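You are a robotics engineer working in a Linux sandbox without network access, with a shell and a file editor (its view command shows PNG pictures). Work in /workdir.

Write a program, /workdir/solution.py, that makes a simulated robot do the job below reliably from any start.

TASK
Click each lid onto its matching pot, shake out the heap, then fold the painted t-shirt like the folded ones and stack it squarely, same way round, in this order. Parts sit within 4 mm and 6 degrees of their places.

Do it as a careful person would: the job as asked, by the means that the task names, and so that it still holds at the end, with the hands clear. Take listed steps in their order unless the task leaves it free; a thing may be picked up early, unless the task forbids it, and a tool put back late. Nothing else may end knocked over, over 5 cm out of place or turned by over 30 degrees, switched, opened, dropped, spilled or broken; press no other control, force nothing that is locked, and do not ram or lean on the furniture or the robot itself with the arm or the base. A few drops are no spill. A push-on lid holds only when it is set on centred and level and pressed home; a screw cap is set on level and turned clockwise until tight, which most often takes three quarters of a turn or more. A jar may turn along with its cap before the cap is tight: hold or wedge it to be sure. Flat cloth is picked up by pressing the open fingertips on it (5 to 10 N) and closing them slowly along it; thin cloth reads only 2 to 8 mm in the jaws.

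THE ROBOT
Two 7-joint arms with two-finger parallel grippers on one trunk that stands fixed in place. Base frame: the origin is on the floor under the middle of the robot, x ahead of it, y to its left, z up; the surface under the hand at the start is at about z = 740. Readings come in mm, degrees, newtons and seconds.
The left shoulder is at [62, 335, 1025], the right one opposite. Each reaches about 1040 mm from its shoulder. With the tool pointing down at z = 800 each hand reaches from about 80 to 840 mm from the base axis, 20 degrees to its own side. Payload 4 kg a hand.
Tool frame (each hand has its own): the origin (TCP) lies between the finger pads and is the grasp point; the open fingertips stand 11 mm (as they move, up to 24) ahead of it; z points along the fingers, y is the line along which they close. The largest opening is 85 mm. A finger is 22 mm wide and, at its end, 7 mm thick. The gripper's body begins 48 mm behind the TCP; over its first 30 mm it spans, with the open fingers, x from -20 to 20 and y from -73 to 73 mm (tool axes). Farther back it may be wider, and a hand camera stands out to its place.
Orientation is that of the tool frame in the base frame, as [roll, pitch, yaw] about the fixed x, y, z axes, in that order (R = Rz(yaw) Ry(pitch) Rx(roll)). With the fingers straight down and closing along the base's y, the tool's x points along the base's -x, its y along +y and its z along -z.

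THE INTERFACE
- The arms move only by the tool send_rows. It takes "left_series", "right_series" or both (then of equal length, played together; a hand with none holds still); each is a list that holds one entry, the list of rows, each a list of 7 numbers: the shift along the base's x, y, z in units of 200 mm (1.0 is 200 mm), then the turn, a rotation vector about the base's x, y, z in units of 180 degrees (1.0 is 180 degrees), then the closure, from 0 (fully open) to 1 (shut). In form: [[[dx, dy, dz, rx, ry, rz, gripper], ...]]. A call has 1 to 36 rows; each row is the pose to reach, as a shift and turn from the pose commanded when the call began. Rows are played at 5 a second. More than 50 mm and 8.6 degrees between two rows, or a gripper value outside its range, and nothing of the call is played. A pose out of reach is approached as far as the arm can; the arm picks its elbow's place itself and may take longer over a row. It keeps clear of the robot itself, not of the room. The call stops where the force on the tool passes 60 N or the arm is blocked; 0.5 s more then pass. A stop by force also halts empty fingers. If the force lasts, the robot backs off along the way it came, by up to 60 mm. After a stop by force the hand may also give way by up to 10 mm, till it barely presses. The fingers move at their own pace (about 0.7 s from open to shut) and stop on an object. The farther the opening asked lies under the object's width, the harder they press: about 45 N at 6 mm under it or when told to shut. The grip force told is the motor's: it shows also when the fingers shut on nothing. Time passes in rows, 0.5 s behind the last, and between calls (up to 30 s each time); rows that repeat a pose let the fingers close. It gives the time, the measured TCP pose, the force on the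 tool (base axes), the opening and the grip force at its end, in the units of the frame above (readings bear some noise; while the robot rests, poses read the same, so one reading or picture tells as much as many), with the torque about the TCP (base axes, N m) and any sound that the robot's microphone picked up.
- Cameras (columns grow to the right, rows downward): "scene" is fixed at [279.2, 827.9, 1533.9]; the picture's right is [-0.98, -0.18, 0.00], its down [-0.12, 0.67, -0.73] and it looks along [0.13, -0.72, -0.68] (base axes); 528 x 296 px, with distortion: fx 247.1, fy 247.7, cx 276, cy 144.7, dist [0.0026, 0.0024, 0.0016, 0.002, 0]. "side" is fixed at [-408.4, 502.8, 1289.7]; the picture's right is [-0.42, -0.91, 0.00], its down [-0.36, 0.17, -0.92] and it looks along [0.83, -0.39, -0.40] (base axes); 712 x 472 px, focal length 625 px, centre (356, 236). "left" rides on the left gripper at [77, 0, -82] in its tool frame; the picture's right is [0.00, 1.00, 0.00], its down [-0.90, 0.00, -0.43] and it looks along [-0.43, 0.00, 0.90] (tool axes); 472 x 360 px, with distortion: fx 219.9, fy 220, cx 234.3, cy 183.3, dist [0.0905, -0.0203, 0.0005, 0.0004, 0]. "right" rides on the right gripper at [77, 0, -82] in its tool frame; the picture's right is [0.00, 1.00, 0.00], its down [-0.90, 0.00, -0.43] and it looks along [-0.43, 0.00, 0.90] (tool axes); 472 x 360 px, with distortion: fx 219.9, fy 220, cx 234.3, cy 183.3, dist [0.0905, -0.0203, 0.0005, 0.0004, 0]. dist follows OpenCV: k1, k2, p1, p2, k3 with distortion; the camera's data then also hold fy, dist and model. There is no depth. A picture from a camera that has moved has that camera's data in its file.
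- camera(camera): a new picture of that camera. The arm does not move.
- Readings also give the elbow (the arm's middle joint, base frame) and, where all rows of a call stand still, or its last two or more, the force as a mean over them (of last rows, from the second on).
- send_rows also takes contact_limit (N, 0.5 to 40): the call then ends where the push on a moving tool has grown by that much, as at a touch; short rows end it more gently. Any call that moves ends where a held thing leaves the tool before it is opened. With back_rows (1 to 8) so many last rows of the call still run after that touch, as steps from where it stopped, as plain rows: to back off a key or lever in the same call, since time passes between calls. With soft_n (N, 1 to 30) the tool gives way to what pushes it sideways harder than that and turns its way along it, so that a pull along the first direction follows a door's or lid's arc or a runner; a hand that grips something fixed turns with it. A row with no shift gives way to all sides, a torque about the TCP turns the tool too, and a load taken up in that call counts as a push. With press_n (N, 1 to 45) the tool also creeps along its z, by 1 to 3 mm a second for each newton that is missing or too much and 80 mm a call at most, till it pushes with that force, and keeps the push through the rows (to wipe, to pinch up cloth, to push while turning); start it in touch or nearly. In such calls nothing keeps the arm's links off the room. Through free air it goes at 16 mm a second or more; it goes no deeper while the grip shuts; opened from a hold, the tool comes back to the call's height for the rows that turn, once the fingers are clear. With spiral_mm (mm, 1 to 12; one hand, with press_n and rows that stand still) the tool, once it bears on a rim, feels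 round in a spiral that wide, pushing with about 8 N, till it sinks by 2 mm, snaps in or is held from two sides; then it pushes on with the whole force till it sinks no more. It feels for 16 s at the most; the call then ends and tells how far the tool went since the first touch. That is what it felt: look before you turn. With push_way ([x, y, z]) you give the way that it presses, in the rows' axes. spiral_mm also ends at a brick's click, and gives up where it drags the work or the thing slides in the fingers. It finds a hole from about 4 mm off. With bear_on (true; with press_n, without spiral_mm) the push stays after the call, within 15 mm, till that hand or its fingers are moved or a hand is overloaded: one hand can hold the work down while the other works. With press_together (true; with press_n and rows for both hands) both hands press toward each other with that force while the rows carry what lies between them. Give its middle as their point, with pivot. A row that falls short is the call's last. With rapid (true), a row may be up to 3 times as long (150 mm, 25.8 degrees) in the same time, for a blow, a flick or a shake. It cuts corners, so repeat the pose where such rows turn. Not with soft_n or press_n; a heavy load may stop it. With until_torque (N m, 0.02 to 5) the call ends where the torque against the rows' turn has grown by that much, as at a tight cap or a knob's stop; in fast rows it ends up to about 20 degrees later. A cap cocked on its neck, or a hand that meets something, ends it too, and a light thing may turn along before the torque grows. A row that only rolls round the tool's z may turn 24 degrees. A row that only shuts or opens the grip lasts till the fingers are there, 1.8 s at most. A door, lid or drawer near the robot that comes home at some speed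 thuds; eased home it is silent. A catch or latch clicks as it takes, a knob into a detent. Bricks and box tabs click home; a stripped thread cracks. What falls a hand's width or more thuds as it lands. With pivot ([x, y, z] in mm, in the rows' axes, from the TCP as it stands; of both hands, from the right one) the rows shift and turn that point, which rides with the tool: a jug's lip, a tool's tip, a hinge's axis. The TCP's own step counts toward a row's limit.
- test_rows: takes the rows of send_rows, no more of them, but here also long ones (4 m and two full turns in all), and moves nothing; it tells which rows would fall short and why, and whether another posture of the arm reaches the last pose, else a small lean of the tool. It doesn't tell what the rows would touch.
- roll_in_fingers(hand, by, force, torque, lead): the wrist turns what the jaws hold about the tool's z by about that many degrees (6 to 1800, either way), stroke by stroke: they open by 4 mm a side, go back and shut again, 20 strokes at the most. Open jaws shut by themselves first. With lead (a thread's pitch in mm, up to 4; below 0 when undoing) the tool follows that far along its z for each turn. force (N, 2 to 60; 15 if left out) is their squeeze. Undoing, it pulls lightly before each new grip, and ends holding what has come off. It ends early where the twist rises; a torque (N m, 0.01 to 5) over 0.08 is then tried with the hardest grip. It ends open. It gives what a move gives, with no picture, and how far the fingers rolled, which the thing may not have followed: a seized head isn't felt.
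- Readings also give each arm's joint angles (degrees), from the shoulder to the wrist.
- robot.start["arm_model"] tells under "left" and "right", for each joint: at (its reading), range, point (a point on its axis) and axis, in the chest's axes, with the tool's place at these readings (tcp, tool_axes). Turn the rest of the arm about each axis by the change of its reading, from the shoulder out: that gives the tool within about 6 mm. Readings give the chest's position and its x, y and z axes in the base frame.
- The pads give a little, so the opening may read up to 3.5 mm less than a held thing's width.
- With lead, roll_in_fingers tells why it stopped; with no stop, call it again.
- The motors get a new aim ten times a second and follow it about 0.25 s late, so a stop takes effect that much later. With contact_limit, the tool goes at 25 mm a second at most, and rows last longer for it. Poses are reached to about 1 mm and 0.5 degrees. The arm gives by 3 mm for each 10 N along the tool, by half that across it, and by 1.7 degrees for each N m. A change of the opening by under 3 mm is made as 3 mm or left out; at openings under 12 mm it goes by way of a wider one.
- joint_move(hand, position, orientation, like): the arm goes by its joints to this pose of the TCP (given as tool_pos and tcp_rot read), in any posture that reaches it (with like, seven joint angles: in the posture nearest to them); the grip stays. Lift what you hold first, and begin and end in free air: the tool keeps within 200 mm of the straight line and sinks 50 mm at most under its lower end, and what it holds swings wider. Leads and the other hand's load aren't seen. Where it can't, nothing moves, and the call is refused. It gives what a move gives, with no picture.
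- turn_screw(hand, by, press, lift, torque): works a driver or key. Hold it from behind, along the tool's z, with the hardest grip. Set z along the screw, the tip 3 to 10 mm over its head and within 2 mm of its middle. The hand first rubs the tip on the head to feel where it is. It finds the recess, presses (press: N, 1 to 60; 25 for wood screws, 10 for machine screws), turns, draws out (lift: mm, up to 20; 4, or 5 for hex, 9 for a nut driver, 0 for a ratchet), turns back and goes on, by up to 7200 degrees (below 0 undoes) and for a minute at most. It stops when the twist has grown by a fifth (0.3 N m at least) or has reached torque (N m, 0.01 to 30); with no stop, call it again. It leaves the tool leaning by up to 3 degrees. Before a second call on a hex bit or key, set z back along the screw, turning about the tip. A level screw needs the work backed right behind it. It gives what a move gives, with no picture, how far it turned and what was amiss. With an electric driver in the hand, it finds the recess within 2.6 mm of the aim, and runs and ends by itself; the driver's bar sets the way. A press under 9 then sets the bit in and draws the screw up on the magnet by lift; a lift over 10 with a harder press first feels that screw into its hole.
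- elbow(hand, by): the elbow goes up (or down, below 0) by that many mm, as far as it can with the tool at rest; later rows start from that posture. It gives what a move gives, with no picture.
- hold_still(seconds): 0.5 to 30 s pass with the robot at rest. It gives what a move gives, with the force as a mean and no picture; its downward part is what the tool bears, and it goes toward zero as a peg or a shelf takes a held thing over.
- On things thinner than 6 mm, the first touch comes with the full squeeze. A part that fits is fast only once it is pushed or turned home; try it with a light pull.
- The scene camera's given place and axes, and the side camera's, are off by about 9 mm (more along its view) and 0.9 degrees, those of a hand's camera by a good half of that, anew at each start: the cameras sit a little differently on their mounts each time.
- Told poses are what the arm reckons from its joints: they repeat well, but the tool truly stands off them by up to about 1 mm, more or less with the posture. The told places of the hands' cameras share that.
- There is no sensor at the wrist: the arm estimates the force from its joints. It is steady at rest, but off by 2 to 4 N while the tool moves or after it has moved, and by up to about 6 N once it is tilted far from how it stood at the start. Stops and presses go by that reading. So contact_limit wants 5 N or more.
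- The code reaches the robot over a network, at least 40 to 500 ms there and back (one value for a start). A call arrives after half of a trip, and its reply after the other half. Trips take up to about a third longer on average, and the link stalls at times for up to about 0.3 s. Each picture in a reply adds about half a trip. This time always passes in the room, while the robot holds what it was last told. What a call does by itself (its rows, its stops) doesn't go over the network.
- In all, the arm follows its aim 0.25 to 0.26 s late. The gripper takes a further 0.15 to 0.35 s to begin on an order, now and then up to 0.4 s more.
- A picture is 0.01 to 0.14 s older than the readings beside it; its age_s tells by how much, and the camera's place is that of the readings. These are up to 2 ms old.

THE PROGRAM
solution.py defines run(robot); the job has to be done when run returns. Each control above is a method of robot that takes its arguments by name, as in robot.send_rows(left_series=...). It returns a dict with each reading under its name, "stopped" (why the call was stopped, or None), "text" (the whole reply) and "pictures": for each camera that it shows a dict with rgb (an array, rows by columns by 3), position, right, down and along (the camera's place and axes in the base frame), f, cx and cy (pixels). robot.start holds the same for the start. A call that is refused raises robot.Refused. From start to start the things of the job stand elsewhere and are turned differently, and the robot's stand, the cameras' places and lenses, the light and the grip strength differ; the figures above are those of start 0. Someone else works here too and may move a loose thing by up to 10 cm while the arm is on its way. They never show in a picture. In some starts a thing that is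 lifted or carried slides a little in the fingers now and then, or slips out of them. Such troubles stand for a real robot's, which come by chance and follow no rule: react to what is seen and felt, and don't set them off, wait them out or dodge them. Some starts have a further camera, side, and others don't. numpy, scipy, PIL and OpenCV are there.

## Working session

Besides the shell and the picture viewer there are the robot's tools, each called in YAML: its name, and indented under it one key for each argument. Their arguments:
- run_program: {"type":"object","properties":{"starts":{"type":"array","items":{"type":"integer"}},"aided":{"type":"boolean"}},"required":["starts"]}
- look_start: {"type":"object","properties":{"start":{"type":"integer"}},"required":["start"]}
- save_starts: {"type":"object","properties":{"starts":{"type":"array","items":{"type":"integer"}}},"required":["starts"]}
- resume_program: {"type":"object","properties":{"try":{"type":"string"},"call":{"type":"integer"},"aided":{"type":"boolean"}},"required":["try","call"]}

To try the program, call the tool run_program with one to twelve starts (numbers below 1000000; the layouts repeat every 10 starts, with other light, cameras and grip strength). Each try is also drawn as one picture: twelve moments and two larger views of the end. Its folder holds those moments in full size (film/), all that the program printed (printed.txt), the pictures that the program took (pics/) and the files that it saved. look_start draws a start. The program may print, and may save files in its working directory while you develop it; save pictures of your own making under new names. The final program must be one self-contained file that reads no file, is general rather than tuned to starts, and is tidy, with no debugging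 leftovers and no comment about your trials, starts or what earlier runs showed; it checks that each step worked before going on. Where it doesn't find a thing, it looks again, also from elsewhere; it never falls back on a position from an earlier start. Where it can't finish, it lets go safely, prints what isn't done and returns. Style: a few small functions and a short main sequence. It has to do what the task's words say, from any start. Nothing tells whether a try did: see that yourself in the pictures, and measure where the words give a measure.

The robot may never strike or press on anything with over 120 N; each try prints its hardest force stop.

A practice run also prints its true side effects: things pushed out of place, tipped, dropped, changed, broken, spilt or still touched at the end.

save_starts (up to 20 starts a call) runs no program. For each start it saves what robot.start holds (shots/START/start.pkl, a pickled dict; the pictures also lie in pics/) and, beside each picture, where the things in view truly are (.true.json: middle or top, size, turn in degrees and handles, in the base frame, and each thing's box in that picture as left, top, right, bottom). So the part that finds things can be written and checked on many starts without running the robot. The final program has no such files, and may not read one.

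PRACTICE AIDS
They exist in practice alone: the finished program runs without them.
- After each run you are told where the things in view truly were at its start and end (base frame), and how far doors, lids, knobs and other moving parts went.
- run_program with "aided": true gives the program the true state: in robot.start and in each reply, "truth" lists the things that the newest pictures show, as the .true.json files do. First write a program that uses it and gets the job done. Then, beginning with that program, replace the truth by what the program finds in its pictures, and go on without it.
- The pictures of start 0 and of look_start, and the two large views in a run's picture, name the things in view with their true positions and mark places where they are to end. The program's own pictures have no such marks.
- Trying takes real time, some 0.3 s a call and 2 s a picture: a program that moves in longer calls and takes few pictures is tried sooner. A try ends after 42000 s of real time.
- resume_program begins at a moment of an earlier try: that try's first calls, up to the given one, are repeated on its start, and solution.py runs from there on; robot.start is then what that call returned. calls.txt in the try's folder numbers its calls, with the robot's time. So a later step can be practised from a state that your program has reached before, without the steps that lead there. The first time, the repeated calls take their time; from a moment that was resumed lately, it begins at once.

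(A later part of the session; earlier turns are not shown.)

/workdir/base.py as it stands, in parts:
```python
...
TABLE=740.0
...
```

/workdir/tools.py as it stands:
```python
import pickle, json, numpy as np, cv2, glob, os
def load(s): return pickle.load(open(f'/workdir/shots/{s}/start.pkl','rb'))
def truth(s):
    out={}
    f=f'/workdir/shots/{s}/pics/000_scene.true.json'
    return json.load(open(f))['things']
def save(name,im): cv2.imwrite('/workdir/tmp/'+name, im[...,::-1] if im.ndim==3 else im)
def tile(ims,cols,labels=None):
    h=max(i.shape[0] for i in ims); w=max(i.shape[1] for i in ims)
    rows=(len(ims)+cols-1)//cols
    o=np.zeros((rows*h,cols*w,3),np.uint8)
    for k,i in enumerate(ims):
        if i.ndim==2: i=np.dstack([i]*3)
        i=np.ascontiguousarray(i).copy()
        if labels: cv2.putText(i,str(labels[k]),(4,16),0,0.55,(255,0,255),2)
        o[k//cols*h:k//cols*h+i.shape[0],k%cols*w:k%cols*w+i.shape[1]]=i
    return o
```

View /workdir/tmp/a.png

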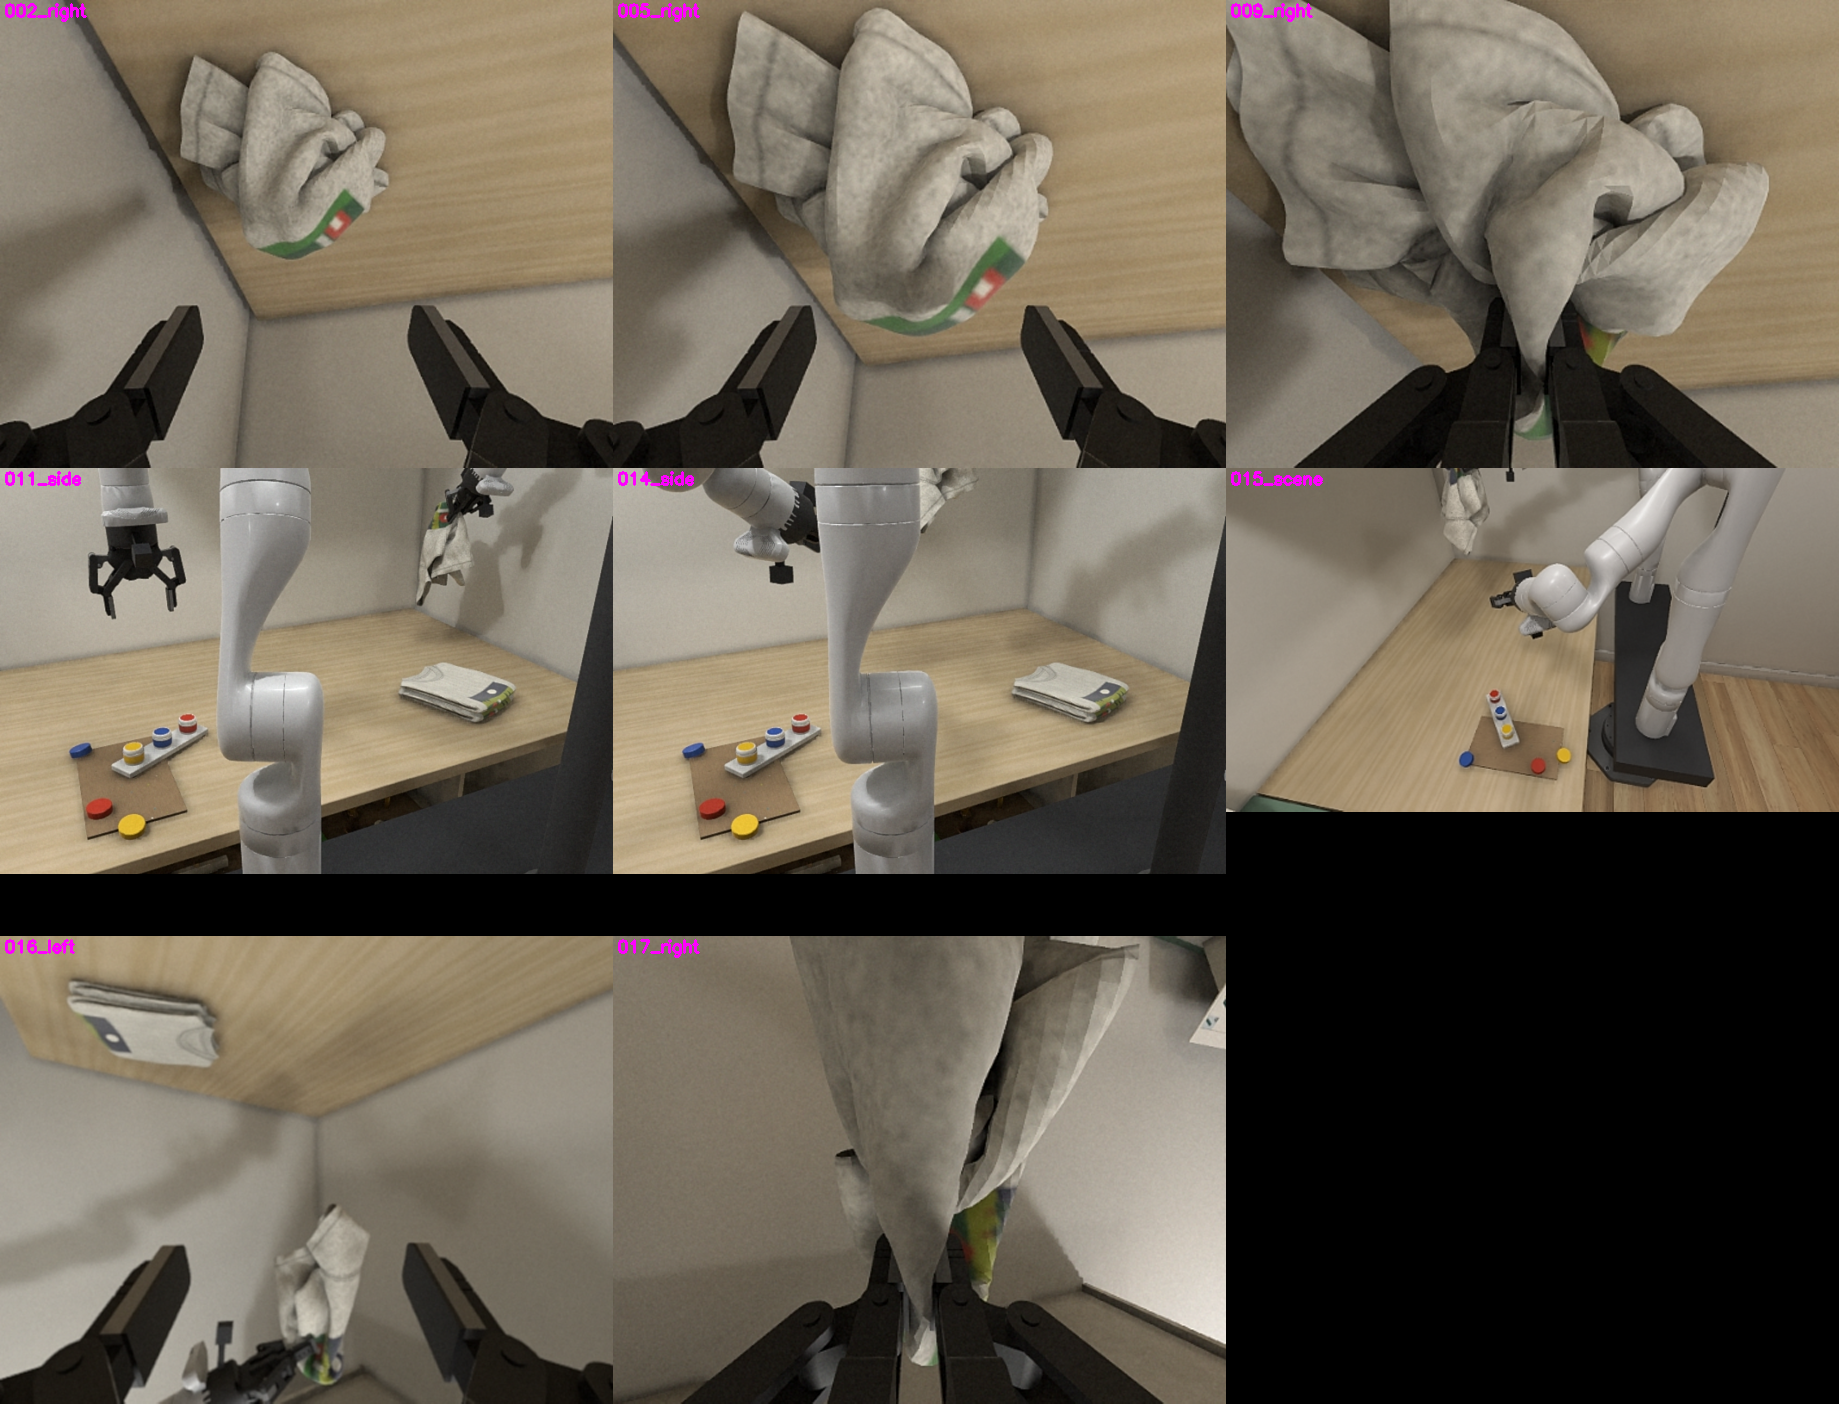

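```bash
cd /workdir; cat runs/004_start0/calls.txt; ls runs; python3 -c "
from tools import *
a=cv2.imread('runs/004_start0/pics/016_left.png')[...,::-1][::-1,::-1]
b=cv2.imread('runs/004_start0/pics/011_side.png')[...,::-1]
c=cv2.imread('runs/004_start0/pics/005_right.png')[...,::-1]
save('a.png',tile([cv2.resize(a[0:200,150:330],None,fx=4,fy=4,interpolation=cv2.INTER_CUBIC),cv2.resize(b[0:200,450:630],None,fx=4,fy=4,interpolation=cv2.INTER_CUBIC)],2))"
```

```text
1 3.6 s send_rows
2 3.8 s camera
3 5.4 s send_rows
4 5.7 s camera
5 7.5 s send_rows
6 14.0 s send_rows
7 14.2 s camera
8 17.1 s send_rows
9 17.4 s camera
10 21.0 s send_rows
11 21.2 s camera
12 21.5 s camera
13 21.8 s camera
14 22.1 s camera
002_start6
003_start0
004_start0
```

View /workdir/tmp/a.png

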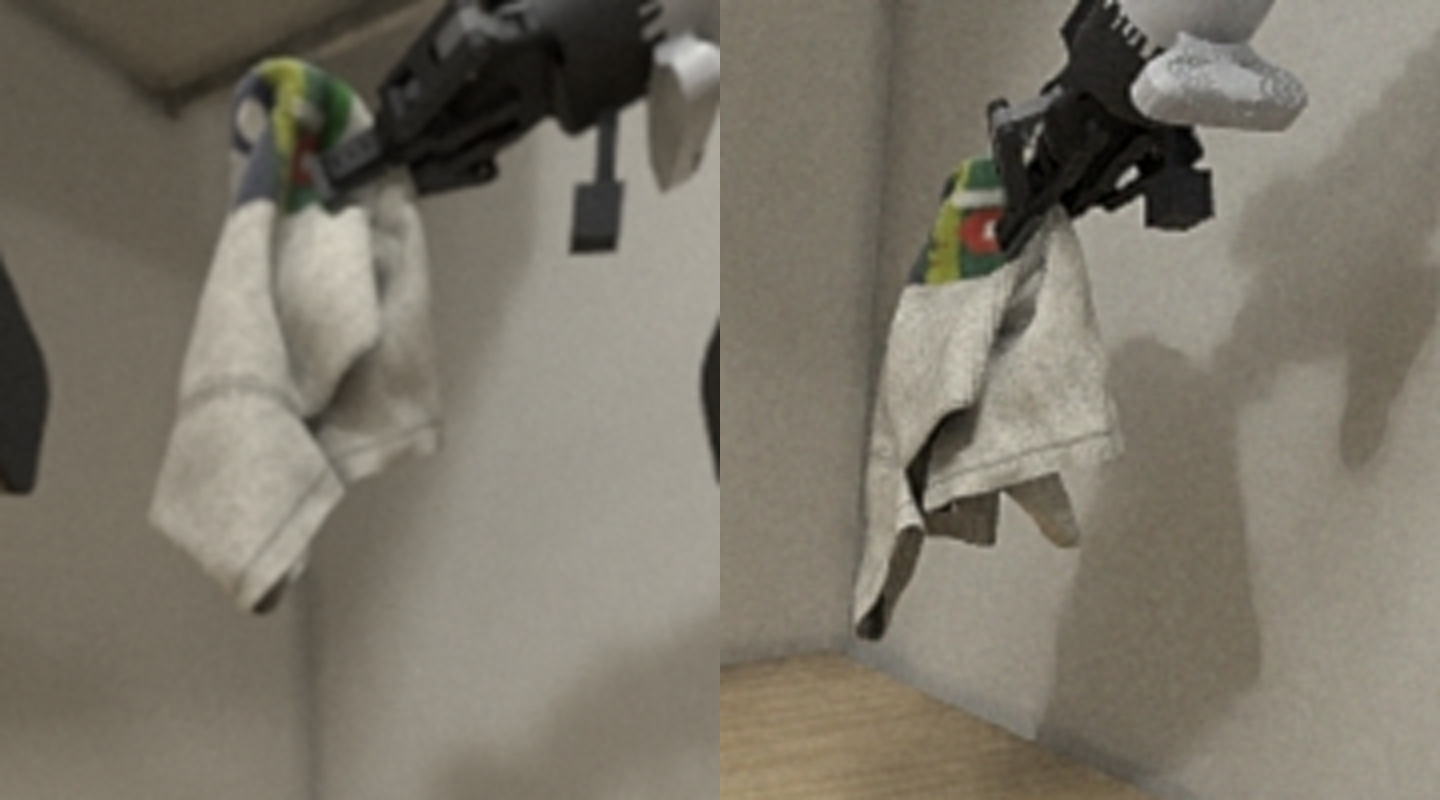

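```bash
cd /workdir; cat >> base.py <<'E'
def project(pic,P):
    d=np.asarray(P,float)-pic['position']
    z=d@pic['along']; zz=np.maximum(z,1e-3); x=d@pic['right']/zz; y=d@pic['down']/zz
    k1,k2,p1,p2,_=pic.get('dist',np.zeros(5)); r2=x*x+y*y; g=1+k1*r2+k2*r2*r2
    u=pic['f']*(x*g+2*p1*x*y+p2*(r2+2*x*x))+pic['cx']; v=pic.get('fy',pic['f'])*(y*g+p1*(r2+2*y*y)+2*p2*x*y)+pic['cy']
    bad=(z<1)|(r2>2.5)
    return np.stack([np.where(bad,-1e4,u),np.where(bad,-1e4,v)],-1)
def ortho(pic,x0,x1,y0,y1,z=TABLE,res=2.0,img=None):
    """rows run from x1 down to x0, columns from y1 to y0 (as seen from above by the robot)"""
    X,Y=np.meshgrid(np.arange(x1,x0,-res),np.arange(y1,y0,-res),indexing='ij')
    uv=project(pic,np.dstack([X,Y,np.full_like(X,z)])).astype(np.float32)
    return cv2.remap(pic['rgb'] if img is None else img,uv[...,0],uv[...,1],cv2.INTER_LINEAR)
E
cat >> tools.py <<'E'
from base import *
def loadpic(f):
    p=json.load(open(f[:-4]+'.json')); p={k:(np.array(v) if isinstance(v,list) else v) for k,v in p.items()}
    p['rgb']=cv2.imread(f)[...,::-1].copy(); return p
def grid(im,x0,x1,y0,y1,res,step=100):
    im=np.ascontiguousarray(im).copy()
    for x in range(int(np.ceil(x0/step))*step,int(x1),step):
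        r=int((x1-x)/res); cv2.line(im,(0,r),(8,r),(0,0,255),1); cv2.putText(im,str(x),(9,r+4),0,0.35,(0,0,255),1)
        for y in range(int(np.ceil(y0/step))*step,int(y1),step): cv2.drawMarker(im,(int((y1-y)/res),r),(0,0,255),0,4)
    for y in range(int(np.ceil(y0/step))*step,int(y1),step):
        c=int((y1-y)/res); cv2.putText(im,str(y),(c-12,im.shape[0]-4),0,0.35,(0,0,255),1)
    return im
E
cat > kin.py <<'E'
import numpy as np
from scipy.spatial.transform import Rotation as Rot
from scipy.optimize import least_squares
class Kin:
    def __init__(s,start,h):
        m=start['arm_model'][h]; s.at=np.array(m['at']); s.rng=np.array(m['range']); s.pt=np.array(m['point'])+[0,0,1024.8]; s.ax=np.array(m['axis']); s.ax/=np.linalg.norm(s.ax,axis=1)[:,None]
        s.tcp=np.array(m['tcp'])+[0,0,1024.8]; s.R=Rot.from_matrix(np.array(m['tool_axes']).T).as_matrix(); s.q=s.at.copy()
    def fk(s,q):
        R=np.eye(3); t=np.zeros(3); P=[];W=[]
        for i in range(7):
            P.append(R@s.pt[i]+t); W.append(R@s.ax[i])
            r=Rot.from_rotvec(s.ax[i]*np.radians(q[i]-s.at[i])).as_matrix()
            t=t+R@(s.pt[i]-r@s.pt[i]); R=R@r
        return R@s.tcp+t,R@s.R,np.array(P),np.array(W)
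    def ik(s,p,r,q=None,it=60):
        q=(s.q if q is None else q).copy(); Rt=r.as_matrix()
        for k in range(it):
            x,R,P,W=s.fk(q)
            e=np.r_[(p-x)/300,Rot.from_matrix(Rt@R.T).as_rotvec()]
            if np.linalg.norm(e)<1e-3: break
            J=np.vstack([np.cross(W,x-P).T/300,W.T])
            mid=s.rng.mean(1); half=(s.rng[:,1]-s.rng[:,0])/2
            w=np.clip(1.02-np.abs((q-mid)/half)**8,0.02,1)
            Jw=J*w
            dq=w*(Jw.T@np.linalg.solve(Jw@Jw.T+1e-3*np.eye(6),e))
            dq*=min(1,0.2/np.abs(dq).max())
            q=np.clip(q+np.degrees(dq),s.rng[:,0],s.rng[:,1])
        s.q=q; return q,np.linalg.norm(e[:3])*300,np.degrees(np.linalg.norm(e[3:])),P
E
python3 -c "
from tools import *
from kin import *
ims=[]
for s in range(10):
    d=load(s); b=(100,1200,-850,850)
    o=np.median([ortho(load(s+k)['pictures']['scene'],*b,res=3.4) for k in (0,)],0).astype(np.uint8)
    ims.append(grid(o,*b,3.4,200))
save('a.png',tile(ims,3,list(range(10))))
d=load(0);K=Kin(d,'right'); print(np.linalg.norm(np.diff(np.vstack([K.pt,K.tcp]),axis=0),axis=1), np.linalg.norm(K.pt[3]-K.pt[1]),np.linalg.norm(K.pt[5]-K.pt[3]),np.linalg.norm(K.tcp-K.pt[5]))
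"
```

```text
[128.51248967 210.52289662 210.44918627 208.47220438 105.88512643
 167.40002987 142.10003519] 420.779407766112 314.328077015083 309.50003231017615
```

View /workdir/tmp/a.png

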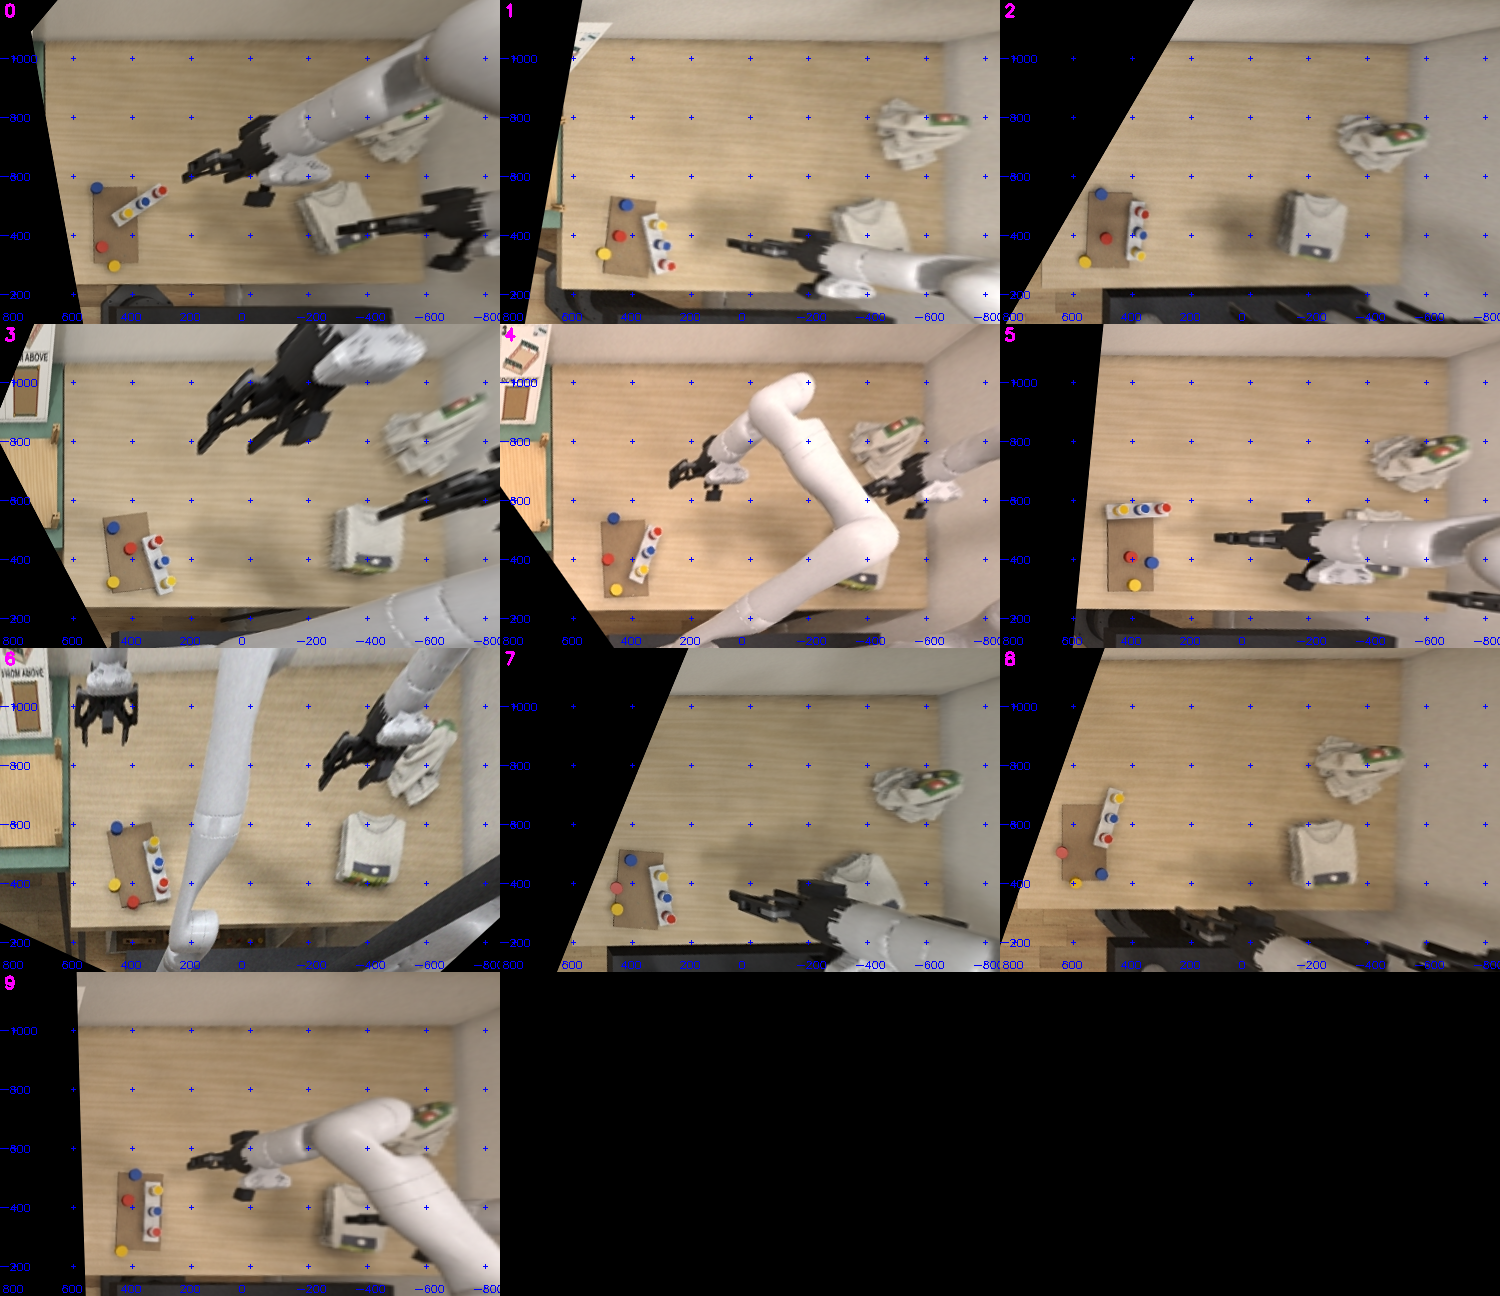

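```bash
cd /workdir; cat > base.py <<'E'
import numpy as np, cv2, pickle, time
from scipy.spatial.transform import Rotation as Rot
TABLE=740.0
HANDS=('left','right')
def turn_of(yaw,lean):
    """Tool down, turned by yaw (0: camera on the robot's side), then leaning by degrees toward (x, y)."""
    return Rot.from_rotvec([lean[1],-lean[0],0],degrees=True)*Rot.from_euler('yz',[180,yaw],degrees=True)
def pose(p,yaw,lean=(0,0),gap=85):
    return np.array([*p,yaw,*lean,gap],float)
def tip_ahead(gap):
    return 11+57*(np.cos(np.arcsin((gap/2-5)/57))-0.765)
class Arms:
    def __init__(s,robot):
        s.robot=robot; s.last=robot.start; s.T=time.time()
        s.gap={h:(0.0 if s.last[h+'_gripper_force']>5 else min(85,s.last[h+'_finger_gap'])) for h in HANDS}
    def rot(s,h): return Rot.from_euler('xyz',s.last[h+'_tcp_rot'],degrees=True)
    def at(s,h):
        z=s.rot(h).apply([0,0,1]); lean=z[:2]/max(np.hypot(*z[:2]),1e-9)*np.degrees(np.arccos(np.clip(-z[2],-1,1)))
        yaw=(Rot.from_rotvec([lean[1],-lean[0],0],degrees=True).inv()*s.rot(h)*turn_of(0,(0,0)).inv()).as_rotvec(degrees=True)[2]
        return pose(s.last[h+'_tool_pos'],(yaw+320)%360-320,lean,s.gap[h])
    def play(s,rows,**kw):
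        n=max(len(p) for p in rows.values())
        rows={h:list(p)+[p[-1]]*(n-len(p)) for h,p in rows.items()}
        for i in range(0,n,36):
            a={}
            for h,p in rows.items():
                p0,r0=np.array(s.last[h+'_tool_pos']),s.rot(h).inv()
                a[h+'_series']=[[[*((q[:3]-p0)/200).tolist(),*((turn_of(q[3],q[4:6])*r0).as_rotvec()/np.pi).tolist(),float(np.clip(1-q[6]/85,0,1))] for q in p[i:i+36]]]
                s.gap[h]=p[i:i+36][-1][6]
            s.last=s.robot.send_rows(**a,**kw)
            if s.last['stopped']: print('stopped:',s.last['stopped']); break
        return s.last
    def move(s,step=45,turn=8,kw={},**ways):
        """ways: hand -> pose or list of poses; both hands pass their k-th poses together"""
        ways={h:np.vstack([s.at(h),w]) for h,w in ways.items()}
        m=max(len(w) for w in ways.values())
        ways={h:np.vstack([w]+[w[-1]]*(m-len(w))) for h,w in ways.items()}
        rows={h:[] for h in ways}
        for k in range(1,m):
            st=step[k-1] if np.ndim(step) else step
            n=max(max(np.linalg.norm(d[:3])/st,np.linalg.norm(d[3:6])/turn) for d in (w[k]-w[k-1] for w in ways.values()))
            n=max(1,int(np.ceil(n)))
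            for h,w in ways.items():
                for i in range(1,n+1):
                    q=w[k-1]+(w[k]-w[k-1])*i/n; q[6]=w[k][6]; rows[h].append(q)
        if np.max(step)>50 or turn>8.5: kw=dict(kw,rapid=True)
        return s.play(rows,**kw)
    def fast(s,**ways): return s.move(step=100,turn=20,**ways)
    def shot(s,cam):
        s.last=s.robot.camera(camera=cam); return s.last['pictures'][cam]
    def log(s,tag,*hands):
        r=s.last
        print(tag,'t=%.1f real=%.0f'%(r['t'],time.time()-s.T),*[f"{h[0]}:{np.round(s.at(h)[:6]).astype(int).tolist()} z={r[h+'_tool_pos'][2]} F={r[h+'_force']} gap={r[h+'_finger_gap']}/{r[h+'_gripper_force']}" for h in hands],flush=True)
def but(q,**kw):
    q=q.copy()
    for k,v in kw.items():
        if k=='by': q[:3]+=v
        else: q[{'x':0,'y':1,'z':2,'xy':slice(0,2),'p':slice(0,3),'yaw':3,'lean':slice(4,6),'gap':6}[k]]=v
    return q
def shirt(r):
    for t in r.get('truth',[]):
        if t['name']=='painted t-shirt': return t
def thing(r,name):
    for t in r.get('truth',[]):
        if t['name']==name: return t
def tell(A):
    t=shirt(A.last)
    if t: print('   shirt',np.array(t['own_corners']).astype(int).tolist(),'neck',t['neck'],'open',t['lies_open'],'top',t['top_z'])
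    return t
def project(pic,P):
    d=np.asarray(P,float)-pic['position']
    z=d@pic['along']; zz=np.maximum(z,1e-3); x=d@pic['right']/zz; y=d@pic['down']/zz
    k1,k2,p1,p2,_=pic.get('dist',np.zeros(5)); r2=x*x+y*y; g=1+k1*r2+k2*r2*r2
    u=pic['f']*(x*g+2*p1*x*y+p2*(r2+2*x*x))+pic['cx']; v=pic.get('fy',pic['f'])*(y*g+p1*(r2+2*y*y)+2*p2*x*y)+pic['cy']
    bad=(z<1)|(r2>2.5)
    return np.stack([np.where(bad,-1e4,u),np.where(bad,-1e4,v)],-1)
def ortho(pic,x0,x1,y0,y1,z=TABLE,res=2.0,img=None):
    """rows run from x1 down to x0, columns from y1 to y0 (as seen from above by the robot)"""
    X,Y=np.meshgrid(np.arange(x1,x0,-res),np.arange(y1,y0,-res),indexing='ij')
    uv=project(pic,np.dstack([X,Y,np.full_like(X,z)])).astype(np.float32)
    return cv2.remap(pic['rgb'] if img is None else img,uv[...,0],uv[...,1],cv2.INTER_LINEAR)
def cam_at(eye,yaw,lean,gap=85):
    return pose(np.array(eye,float)-turn_of(yaw,lean).apply([77,0,-82]),yaw,lean,gap)
E
cat > fake.py <<'E'
"""Kinematic stand-in for the robot: checks row limits and reach, counts time."""
import numpy as np, pickle, json, copy
from scipy.spatial.transform import Rotation as Rot
from kin import Kin
class Refused(Exception): pass
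class Fake:
    Refused=Refused
    def __init__(s,n,truth=None):
        s.start=pickle.load(open(f'/workdir/shots/{n}/start.pkl','rb')); s.start['truth']=json.load(open(f'/workdir/shots/{n}/pics/000_scene.true.json'))['things']
        s.r=dict(s.start); s.K={h:Kin(s.start,h) for h in ('left','right')}; s.n=0
    def send_rows(s,left_series=None,right_series=None,rapid=False,**kw):
        s.n+=1; r=dict(s.r); k=3 if rapid else 1; track={}
        for h,se in (('left',left_series),('right',right_series)):
            if not se: continue
            p0=np.array(r[h+'_tool_pos']); r0=Rot.from_euler('xyz',r[h+'_tcp_rot'],degrees=True); pp,pr=p0,r0; worst=(0,0,None); 
            for row in se[0]:
                p=p0+200*np.array(row[:3]); R=Rot.from_rotvec(np.pi*np.array(row[3:6]))*r0
                if np.linalg.norm(p-pp)>50*k or np.degrees((R*pr.inv()).magnitude())>8.6*k: print('!! ROW TOO LONG',s.n,h,np.linalg.norm(p-pp),np.degrees((R*pr.inv()).magnitude()))
                q,e,a,P=s.K[h].ik(p,R); pp,pr=p,R
                if e>max(worst[0],1.5): worst=(e,a,p.round(),q.round())
                if P[3:,2].min()<850: print('!! low link',s.n,h,P[3:,2].round())
            if worst[0]: print('!! REACH',s.n,h,worst)
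            r[h+'_tool_pos']=p.tolist(); r[h+'_tcp_rot']=R.as_euler('xyz',degrees=True).tolist(); r[h+'_finger_gap']=max(4,85*(1-row[6])); n=len(se[0]); r[h+'_joint angles']=q.round(1).tolist()
        r['t']=r['t']+n*0.2+0.7; s.r=r; return r
    def camera(s,camera): s.r=dict(s.r,t=s.r['t']+0.3); return s.r
    def hold_still(s,seconds): s.r=dict(s.r,t=s.r['t']+seconds); return s.r
E
cat > e1.py <<'E'
SH={'left':np.array([62,335.]),'right':np.array([62,-335.])}
def near_yaw(deg,pref,period=180): return pref+(deg-pref+period/2)%period-period/2
def pinch(A,h,xy,yaw,gap=40,force=7,lean=(0,0),via=None):
    R=turn_of(yaw,lean); tip=np.array([*xy,TABLE]); p=tip-R.apply([0,0,tip_ahead(gap)])
    q=pose(p,yaw,lean,gap)
    A.fast(**{h:([] if via is None else [via])+[but(q,by=[0,0,90])]}); A.shot(h)
    A.move(**{h:[but(q,by=[0,0,25]),but(q,by=[0,0,8])]}); A.log('above',h)
    q=A.at(h)
    A.play({h:[q,q]+[but(q,gap=g) for g in (gap*.66,gap*.33,0)]},press_n=force,push_way=[0,0,-1]); A.log('pinched',h); print(A.last['text'][:0]); A.shot(h)
def look(A,h,xy=(600,0),z=1330):
    A.fast(**{h:cam_at([*xy,z],-180,(25,0))}); A.shot(h); return tell(A)
def run(robot):
    A=Arms(robot); t=tell(A); c=np.array(t['own_corners']); mid=np.array(t['centre'])
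    variant={709:0,781:1,688:2}[int(mid[0])]
    A.fast(left=pose([480,380,1100],-180),right=pose([500,-280,1050],-180 if variant==1 else -100))
    if variant in(0,2):
        d=mid[:2]-c[2,:2]; d/=np.linalg.norm(d)
        yaw=near_yaw(np.degrees(np.arctan2(d[1],d[0]))-90,-100)
        pinch(A,'right',c[2,:2]+d*25,yaw,gap=40 if variant==0 else 30)
        q=A.at('right')
        A.move(step=[45,60,60],right=[but(q,by=[0,30,100]),pose([680,-330,1250],yaw,(45,0),0),pose([680,-30,1400],yaw,(60,15),0)]); A.log('up','right')
        A.fast(left=cam_at([400,400,1150],-230,(35,-60)))
        A.shot('left');A.shot('scene');A.shot('right');tell(A)
        # trail it toward the right
        A.move(step=[60,60,45],right=[pose([680,200,1370],yaw,(50,35),0),pose([680,150,1250],yaw,(40,30),0),pose([680,-300,860],yaw,(10,0),0)],left=[pose([400,400,1200],-180,(25,0))]);A.log('trailed','right')
        t=look(A,'left',(620,100),1250); A.shot('scene')
        c=np.array(t['own_corners']); 
        if variant==0:
            d=np.array(t['neck'][:2])-c[3,:2]; d/=np.linalg.norm(d); k=3
        else:
            k=int(np.argmax(c[:2,1])); d=np.array(t['centre'][:2])-c[k,:2]; d/=np.linalg.norm(d)
        yl=near_yaw(np.degrees(np.arctan2(d[1],d[0]))-90,-180)
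        pinch(A,'left',c[k,:2]+d*28,yl,gap=40)
        w=200 if variant==0 else 230
        A.move(step=[45,60],left=[but(A.at('left'),by=[0,0,100]),pose([640,w,1280],-180,(45,0),0)],right=[but(A.at('right'),by=[0,0,100]),pose([640,-w,1280],-180,(45,0),0)]);A.log('both up','left','right')
        A.shot('left');A.shot('right');A.shot('scene');t=tell(A)
        A.move(step=15,kw=dict(contact_limit=5),left=but(A.at('left'),by=[0,45,0]),right=but(A.at('right'),by=[0,-45,0]));A.log('stretched','left','right')
        A.shot('left');A.shot('right');A.shot('scene');A.shot('side');t=tell(A)
        L,R=A.at('left'),A.at('right')
        way=lambda q:[but(q,x=330,z=1230,lean=(10,0)),but(q,x=360,z=1150,lean=(10,0)),but(q,x=760,z=785,lean=(25,0))]
        A.move(step=[60,45,45],left=way(L),right=way(R));A.log('laid','left','right')
        A.move(left=[but(A.at('left'),gap=40),but(A.at('left'),gap=40,by=[0,0,100])],right=[but(A.at('right'),gap=40),but(A.at('right'),gap=40,by=[0,0,100])])
        A.fast(left=cam_at([620,30,1300],-180,(25,0)),right=pose([450,-400,1100],-180)); A.shot('left');A.shot('scene');tell(A);A.log('end')
    else:
        q=pose([mid[0],mid[1],t['top_z']-15],-180,(15,0),60)
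        A.fast(right=but(q,by=[-30,0,100]));A.shot('right')
        A.move(right=[q,but(q,gap=0)]);A.log('heap','right');A.shot('right')
        A.move(step=60,right=[but(q,gap=0,by=[-30,30,250]),pose([660,50,1130],-150,(20,20),0)],left=[cam_at([400,400,1100],-230,(35,-55))]);A.log('up','right')
        A.shot('left');A.shot('scene');tell(A)
        q=A.at('right')
        A.play({'right':[but(q,by=[0,0,z]) for z in (100,0,100,0,100,0,0)]},rapid=True);A.log('shaken','right')
        A.shot('left');A.shot('scene');tell(A)
        A.move(right=[pose([660,100,1060],-150,(20,20),0),pose([680,-200,850],-150,(10,0),0)],left=[pose([400,400,1200],-180,(25,0))]);A.log('trailed','right')
        t=look(A,'left',(620,100),1200); A.shot('scene')
E
cat > dry.py <<'E'
import sys, importlib.util
from fake import Fake
sp=importlib.util.spec_from_file_location('s','solution.py'); m=importlib.util.module_from_spec(sp); sp.loader.exec_module(m)
for n in sys.argv[1:]:
    print('== start',n); f=Fake(int(n)); m.run(f); print('t',f.r['t'])
E
cat base.py e1.py > solution.py; python3 dry.py 2 8 9 | grep -E '!!|==|^t '
```

```text
== start 2
!! REACH 1 left (np.float64(317.0742734965039), np.float64(24.261907671893855), array([ 474.,  377., 1099.]), array([165., -76.,   8., 119.,  16., 117., 175.]))
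!! REACH 8 left (np.float64(218.09242918384254), np.float64(15.60714697419343), array([ 585.,  100., 1143.]), array([ 175.,   -9., -175.,   85.,  -16.,   61.,    4.]))
!! REACH 9 left (np.float64(612.3482418441471), np.float64(41.44401646881788), array([ 765., -388.,  852.]), array([ 175.,  -82., -175.,    2.,  -34.,   92.,    2.]))
!! REACH 10 left (np.float64(612.7021577876532), np.float64(41.3813279665604), array([ 765., -388.,  787.]), array([ 175.,  -87., -175.,    2.,  -34.,   88.,    4.]))
!! REACH 11 left (np.float64(612.6295902313282), np.float64(41.37915495481376), array([ 765., -388.,  770.]), array([ 175.,  -88., -175.,    2.,  -34.,   87.,    5.]))
!! REACH 12 left (np.float64(612.7094665660376), np.float64(41.388588442234266), array([ 765., -388.,  804.]), array([ 175.,  -86., -175.,    2.,  -34.,   89.,    3.]))
!! REACH 13 left (np.float64(125.18221256966164), np.float64(14.760926033718613), array([ 640.,  215., 1280.]), array([ 175.,  -38., -175.,    2.,  -13.,  109.,   -2.]))
!! REACH 14 left (np.float64(125.27872540926292), np.float64(5.5243878388847465), array([760., 245., 785.]), array([ 175.,  -53., -175.,   81.,  -23.,   23.,   22.]))
!! REACH 15 left (np.float64(125.27872540925682), np.float64(5.524387838886395), array([760., 245., 785.]), array([ 175.,  -53., -175.,   81.,  -23.,   23.,   22.]))
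!! REACH 16 left (np.float64(275.7582477998642), np.float64(19.453345081769083), array([ 585.,   30., 1193.]), array([ 175.,  -10., -175.,   76.,  -17.,   70.,   -1.]))
t 44.79999999999999
== start 8
!! REACH 5 right (np.float64(3.545839441381872), np.float64(0.6790673671462641), array([ 660.,   50., 1230.]), array([ 30.,  49.,  35.,   2., -42., 102.,  -2.]))
t 20.1
== start 9
!! REACH 9 left (np.float64(133.6592578674404), np.float64(25.177368348166098), array([ 667., -457.,  852.]), array([  55.,   83.,  138.,    2., -137.,   73.,  -78.]))
!! REACH 10 left (np.float64(132.53236528184948), np.float64(24.72462190310858), array([ 667., -457.,  820.]), array([  55.,   85.,  138.,    2., -137.,   72.,  -78.]))
!! REACH 11 left (np.float64(132.14301714267222), np.float64(24.212928970284622), array([ 667., -457.,  770.]), array([  55.,   88.,  138.,    2., -137.,   69.,  -78.]))
!! REACH 12 left (np.float64(134.5688096633758), np.float64(25.46853834809952), array([ 667., -457.,  870.]), array([  55.,   82.,  138.,    2., -137.,   74.,  -78.]))
!! low link 14 left [ 847.  991. 1066.  914.]
!! low link 15 left [ 847.  991. 1066.  914.]
t 45.39999999999999
```

```bash
cd /workdir; python3 -c "
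from tools import *
for s in range(20):
    d=load(s); print(s,d['left_joint angles'],d['right_joint angles'],'side' in d['pictures'])
"
```

```text
0 [26.3, 22.0, 51.0, 88.8, -17.3, 77.5, -153.6] [47.1, 23.7, -0.3, 84.5, 0.2, 71.8, 132.5] True
1 [13.8, 16.7, 34.3, 86.8, -9.4, 79.5, -158.9] [44.1, 18.2, -0.9, 74.7, 0.2, 87.0, 135.0] True
2 [113.3, -33.3, 79.3, 93.9, 32.8, 92.5, 145.5] [51.0, 23.0, 4.5, 78.0, -1.8, 79.0, 133.4] True
3 [15.8, 15.2, 39.7, 84.8, -9.7, 83.5, -155.9] [44.2, 20.8, -1.3, 86.3, 0.5, 73.0, 134.4] True
4 [32.4, 24.9, 61.3, 78.8, -21.7, 88.7, -153.1] [18.7, 20.9, -19.0, 71.9, 6.7, 88.1, 143.2] True
5 [29.9, 24.3, 55.8, 87.8, -20.4, 78.6, -152.4] [36.0, 16.2, -8.4, 83.8, 2.4, 80.2, 135.5] True
6 [-0.3, 35.4, 47.7, 68.3, -25.4, 86.6, -136.2] [46.5, 20.2, 0.6, 77.3, -0.3, 82.5, 134.0] True
7 [-24.3, 18.1, -42.9, 85.4, 12.5, 81.4, 160.9] [41.8, 19.7, -2.5, 90.6, 1.0, 69.6, 135.7] True
8 [8.7, 13.2, 32.7, 89.5, -7.2, 79.4, -155.3] [48.9, 22.4, 1.3, 72.8, -0.6, 84.8, 132.4] True
9 [29.1, 24.9, 52.1, 84.3, -19.6, 80.3, -156.3] [39.7, 18.9, -6.1, 84.9, 2.1, 76.3, 134.1] True
10 [10.8, 27.4, 39.3, 77.2, -17.2, 81.4, -152.1] [12.0, 36.6, -30.9, 66.2, 18.0, 81.6, 139.7] True
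11 [30.3, 23.3, 59.5, 89.8, -20.3, 78.5, -148.9] [38.1, 18.9, -6.9, 89.3, 2.4, 71.9, 134.6] True
12 [37.9, 16.5, 68.2, 85.0, -15.3, 88.7, -150.1] [47.8, 21.3, 0.9, 74.3, -0.3, 84.3, 133.1] True
13 [18.3, 17.5, 40.3, 84.4, -11.4, 82.2, -157.8] [38.9, 18.5, -6.3, 86.9, 2.0, 74.7, 134.6] True
14 [35.2, 26.0, 70.0, 87.2, -24.5, 83.9, -144.4] [6.8, 34.3, -33.3, 70.5, 18.3, 80.4, 141.5] True
15 [14.4, 17.2, 34.2, 85.2, -9.7, 80.6, -159.9] [37.4, 17.6, -7.2, 87.7, 2.2, 74.9, 135.1] True
16 [-0.3, 32.6, 42.5, 76.3, -21.9, 79.2, -137.8] [41.7, 15.9, -1.2, 77.7, 0.2, 86.5, 137.2] True
17 [36.0, 30.6, 72.6, 94.5, -29.9, 77.3, -138.8] [9.1, 20.4, -29.0, 79.3, 9.8, 82.9, 142.2] True
18 [-18.2, 23.3, 28.6, 72.6, -10.9, 86.7, -134.5] [46.4, 20.2, 0.7, 78.9, -0.3, 80.9, 134.3] True
19 [21.1, 33.7, 64.5, 76.5, -30.0, 87.7, -139.6] [40.1, 18.6, -5.3, 84.7, 1.7, 76.8, 134.4] True
```

```bash
cd /workdir; python3 - <<'E'
s=open('base.py').read()
s=s.replace("Rot.from_euler('yz',[180,yaw],degrees=True)","Rot.from_euler('xz',[180,yaw],degrees=True)").replace("(0: camera on the robot's side)","(0: camera on the far side)")
s=s.replace("(yaw+320)%360-320","yaw")
s=s.replace("    def fast(s,","""    def home(s,h,q):
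        like=[0,25,0,75,0,60,0]
        s.last=s.robot.joint_move(hand=h,position=q[:3].tolist(),orientation=turn_of(q[3],q[4:6]).as_euler('xyz',degrees=True).tolist(),like=like)
    def fast(s,""")
open('base.py','w').write(s)
s=open('fake.py').read()
s=s.replace("    def camera(","""    def joint_move(s,hand,position,orientation,like):
        q,e,a,P=s.K[hand].ik(np.array(position),Rot.from_euler('xyz',orientation,degrees=True),np.array(like,float))
        if e>1.5: print('!! joint_move',e)
        s.r=dict(s.r,**{hand+'_tool_pos':position,hand+'_tcp_rot':orientation,hand+'_joint angles':q.round(1).tolist()}); return s.r
    def camera(""")
s=s.replace("worst=(e,a,p.round(),q.round())","worst=(int(e),int(a),p.round().tolist(),q.round().tolist())")
open('fake.py','w').write(s)
E
cat > e1.py <<'E'
def near_yaw(deg,pref,period=180): return pref+(deg-pref+period/2)%period-period/2
def pinch(A,h,xy,yaw,gap=40,force=7,lean=(0,0),via=None):
    R=turn_of(yaw,lean); tip=np.array([*xy,TABLE]); p=tip-R.apply([0,0,tip_ahead(gap)])
    q=pose(p,yaw,lean,gap)
    A.fast(**{h:([] if via is None else [via])+[but(q,by=[0,0,110])]}); A.shot(h)
    A.move(**{h:[but(q,by=[0,0,25]),but(q,by=[0,0,8])]}); A.log('above',h)
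    q=A.at(h)
    A.play({h:[q,q]+[but(q,gap=g) for g in (gap*.66,gap*.33,0)]},press_n=force,push_way=[0,0,-1]); A.log('pinched',h); print(A.last['text'].split('chest')[0][-10:], A.last['text'].split('chest axes')[-1][60:]); A.shot(h)
def look(A,h,xy=(600,0),z=1300):
    A.fast(**{h:cam_at([*xy,z],0,(25,0))}); A.shot(h); return tell(A)
def run(robot):
    A=Arms(robot); t=tell(A); c=np.array(t['own_corners']); mid=np.array(t['centre'])
    variant={709:0,781:1,688:2}[int(mid[0])]
    A.home('left',pose([560,360,1100],0,(20,0))); A.home('right',pose([560,-300,1100],0,(20,0))); print(A.last['left_joint angles'],A.last['right_joint angles']); A.log('home')
    if variant in(0,2):
        d=mid[:2]-c[2,:2]; d/=np.linalg.norm(d)
        yaw=near_yaw(np.degrees(np.arctan2(d[1],d[0]))-90,-45)
        pinch(A,'right',c[2,:2]+d*25,yaw,gap=40 if variant==0 else 30)
        q=A.at('right')
        A.move(step=[45,60,60],right=[but(q,by=[0,30,100]),pose([680,-330,1250],yaw,(45,0),0),pose([680,-30,1400],yaw,(60,25),0)],left=[A.at('left'),A.at('left'),cam_at([450,420,1250],-60,(35,-60))]); A.log('up','right')
        A.shot('left');A.shot('scene');A.shot('right');tell(A)
        A.move(step=[60,60,45],right=[pose([680,200,1370],yaw,(50,45),0),pose([680,150,1250],yaw,(40,30),0),pose([680,-300,860],yaw,(10,0),0)],left=[pose([450,450,1200],0,(25,0))]);A.log('trailed','right')
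        t=look(A,'left',(620,100),1250); A.shot('scene')
        c=np.array(t['own_corners']); 
        if variant==0:
            d=np.array(t['neck'][:2])-c[3,:2]; d/=np.linalg.norm(d); k=3
        else:
            k=int(np.argmax(c[:2,1])); d=np.array(t['centre'][:2])-c[k,:2]; d/=np.linalg.norm(d)
        yl=near_yaw(np.degrees(np.arctan2(d[1],d[0]))-90,0)
        pinch(A,'left',c[k,:2]+d*28,yl,gap=40,lean=(8,0))
        w=190 if variant==0 else 220
        A.move(step=[45,60],left=[but(A.at('left'),by=[0,0,100]),pose([640,w,1280],0,(45,0),0)],right=[but(A.at('right'),by=[0,0,100]),pose([640,-w,1280],0,(45,0),0)]);A.log('both up','left','right')
        A.shot('left');A.shot('right');A.shot('scene');t=tell(A)
        A.move(step=15,kw=dict(contact_limit=5),left=but(A.at('left'),by=[0,45,0]),right=but(A.at('right'),by=[0,-45,0]));A.log('stretched','left','right')
        A.shot('left');A.shot('right');A.shot('scene');A.shot('side');t=tell(A)
        L,R=A.at('left'),A.at('right')
        way=lambda q:[but(q,x=330,z=1230,lean=(10,0)),but(q,x=360,z=1150,lean=(10,0)),but(q,x=760,z=785,lean=(25,0))]
        A.move(step=[60,45,45],left=way(L),right=way(R));A.log('laid','left','right')
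        A.move(left=[but(A.at('left'),gap=40),but(A.at('left'),gap=40,by=[0,0,100])],right=[but(A.at('right'),gap=40),but(A.at('right'),gap=40,by=[0,0,100])])
        A.fast(left=cam_at([620,30,1300],0,(25,0)),right=pose([500,-400,1100],0,(10,0))); A.shot('left');A.shot('scene');tell(A);A.log('end')
    else:
        q=pose([mid[0],mid[1],t['top_z']-15],0,(15,0),60)
        A.fast(right=but(q,by=[-30,0,100]));A.shot('right')
        A.move(right=[q,but(q,gap=0)]);A.log('heap','right');A.shot('right')
        A.move(step=60,right=[but(q,gap=0,by=[-30,30,250]),pose([660,20,1130],20,(30,25),0)],left=[cam_at([450,420,1150],-60,(35,-55))]);A.log('up','right')
        A.shot('left');A.shot('scene');tell(A)
        q=A.at('right')
        A.play({'right':[but(q,by=[0,0,z]) for z in (100,0,100,0,100,0,0)]},rapid=True);A.log('shaken','right')
        A.shot('left');A.shot('scene');tell(A)
        A.move(right=[pose([660,100,1060],20,(25,25),0),pose([680,-200,850],20,(10,0),0)],left=[pose([450,450,1200],0,(25,0))]);A.log('trailed','right')
        t=look(A,'left',(620,100),1200); A.shot('scene')
E
cat base.py e1.py > solution.py; python3 dry.py 2 8 9 | grep -E '!!|==|^t '
```

```text
== start 2
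!! REACH 7 left (126, 23, [762.0, -388.0, 872.0], [50.0, 82.0, 138.0, 2.0, -132.0, 71.0, -19.0])
!! REACH 8 left (124, 22, [762.0, -388.0, 770.0], [49.0, 89.0, 138.0, 2.0, -132.0, 65.0, -20.0])
!! REACH 9 left (124, 22, [762.0, -388.0, 770.0], [49.0, 89.0, 138.0, 2.0, -132.0, 65.0, -20.0])
!! REACH 10 left (126, 23, [762.0, -388.0, 870.0], [50.0, 82.0, 138.0, 2.0, -132.0, 71.0, -19.0])
t 40.40000000000001
== start 8
t 17.400000000000002
== start 9
!! REACH 7 left (122, 22, [664.0, -457.0, 872.0], [57.0, 82.0, 138.0, 2.0, -131.0, 72.0, -79.0])
!! REACH 8 left (120, 22, [664.0, -457.0, 830.0], [57.0, 85.0, 138.0, 2.0, -131.0, 70.0, -79.0])
!! REACH 9 left (119, 21, [664.0, -457.0, 770.0], [57.0, 89.0, 138.0, 2.0, -131.0, 67.0, -80.0])
!! REACH 10 left (121, 22, [664.0, -457.0, 870.0], [57.0, 82.0, 138.0, 2.0, -131.0, 72.0, -79.0])
t 41.4
```

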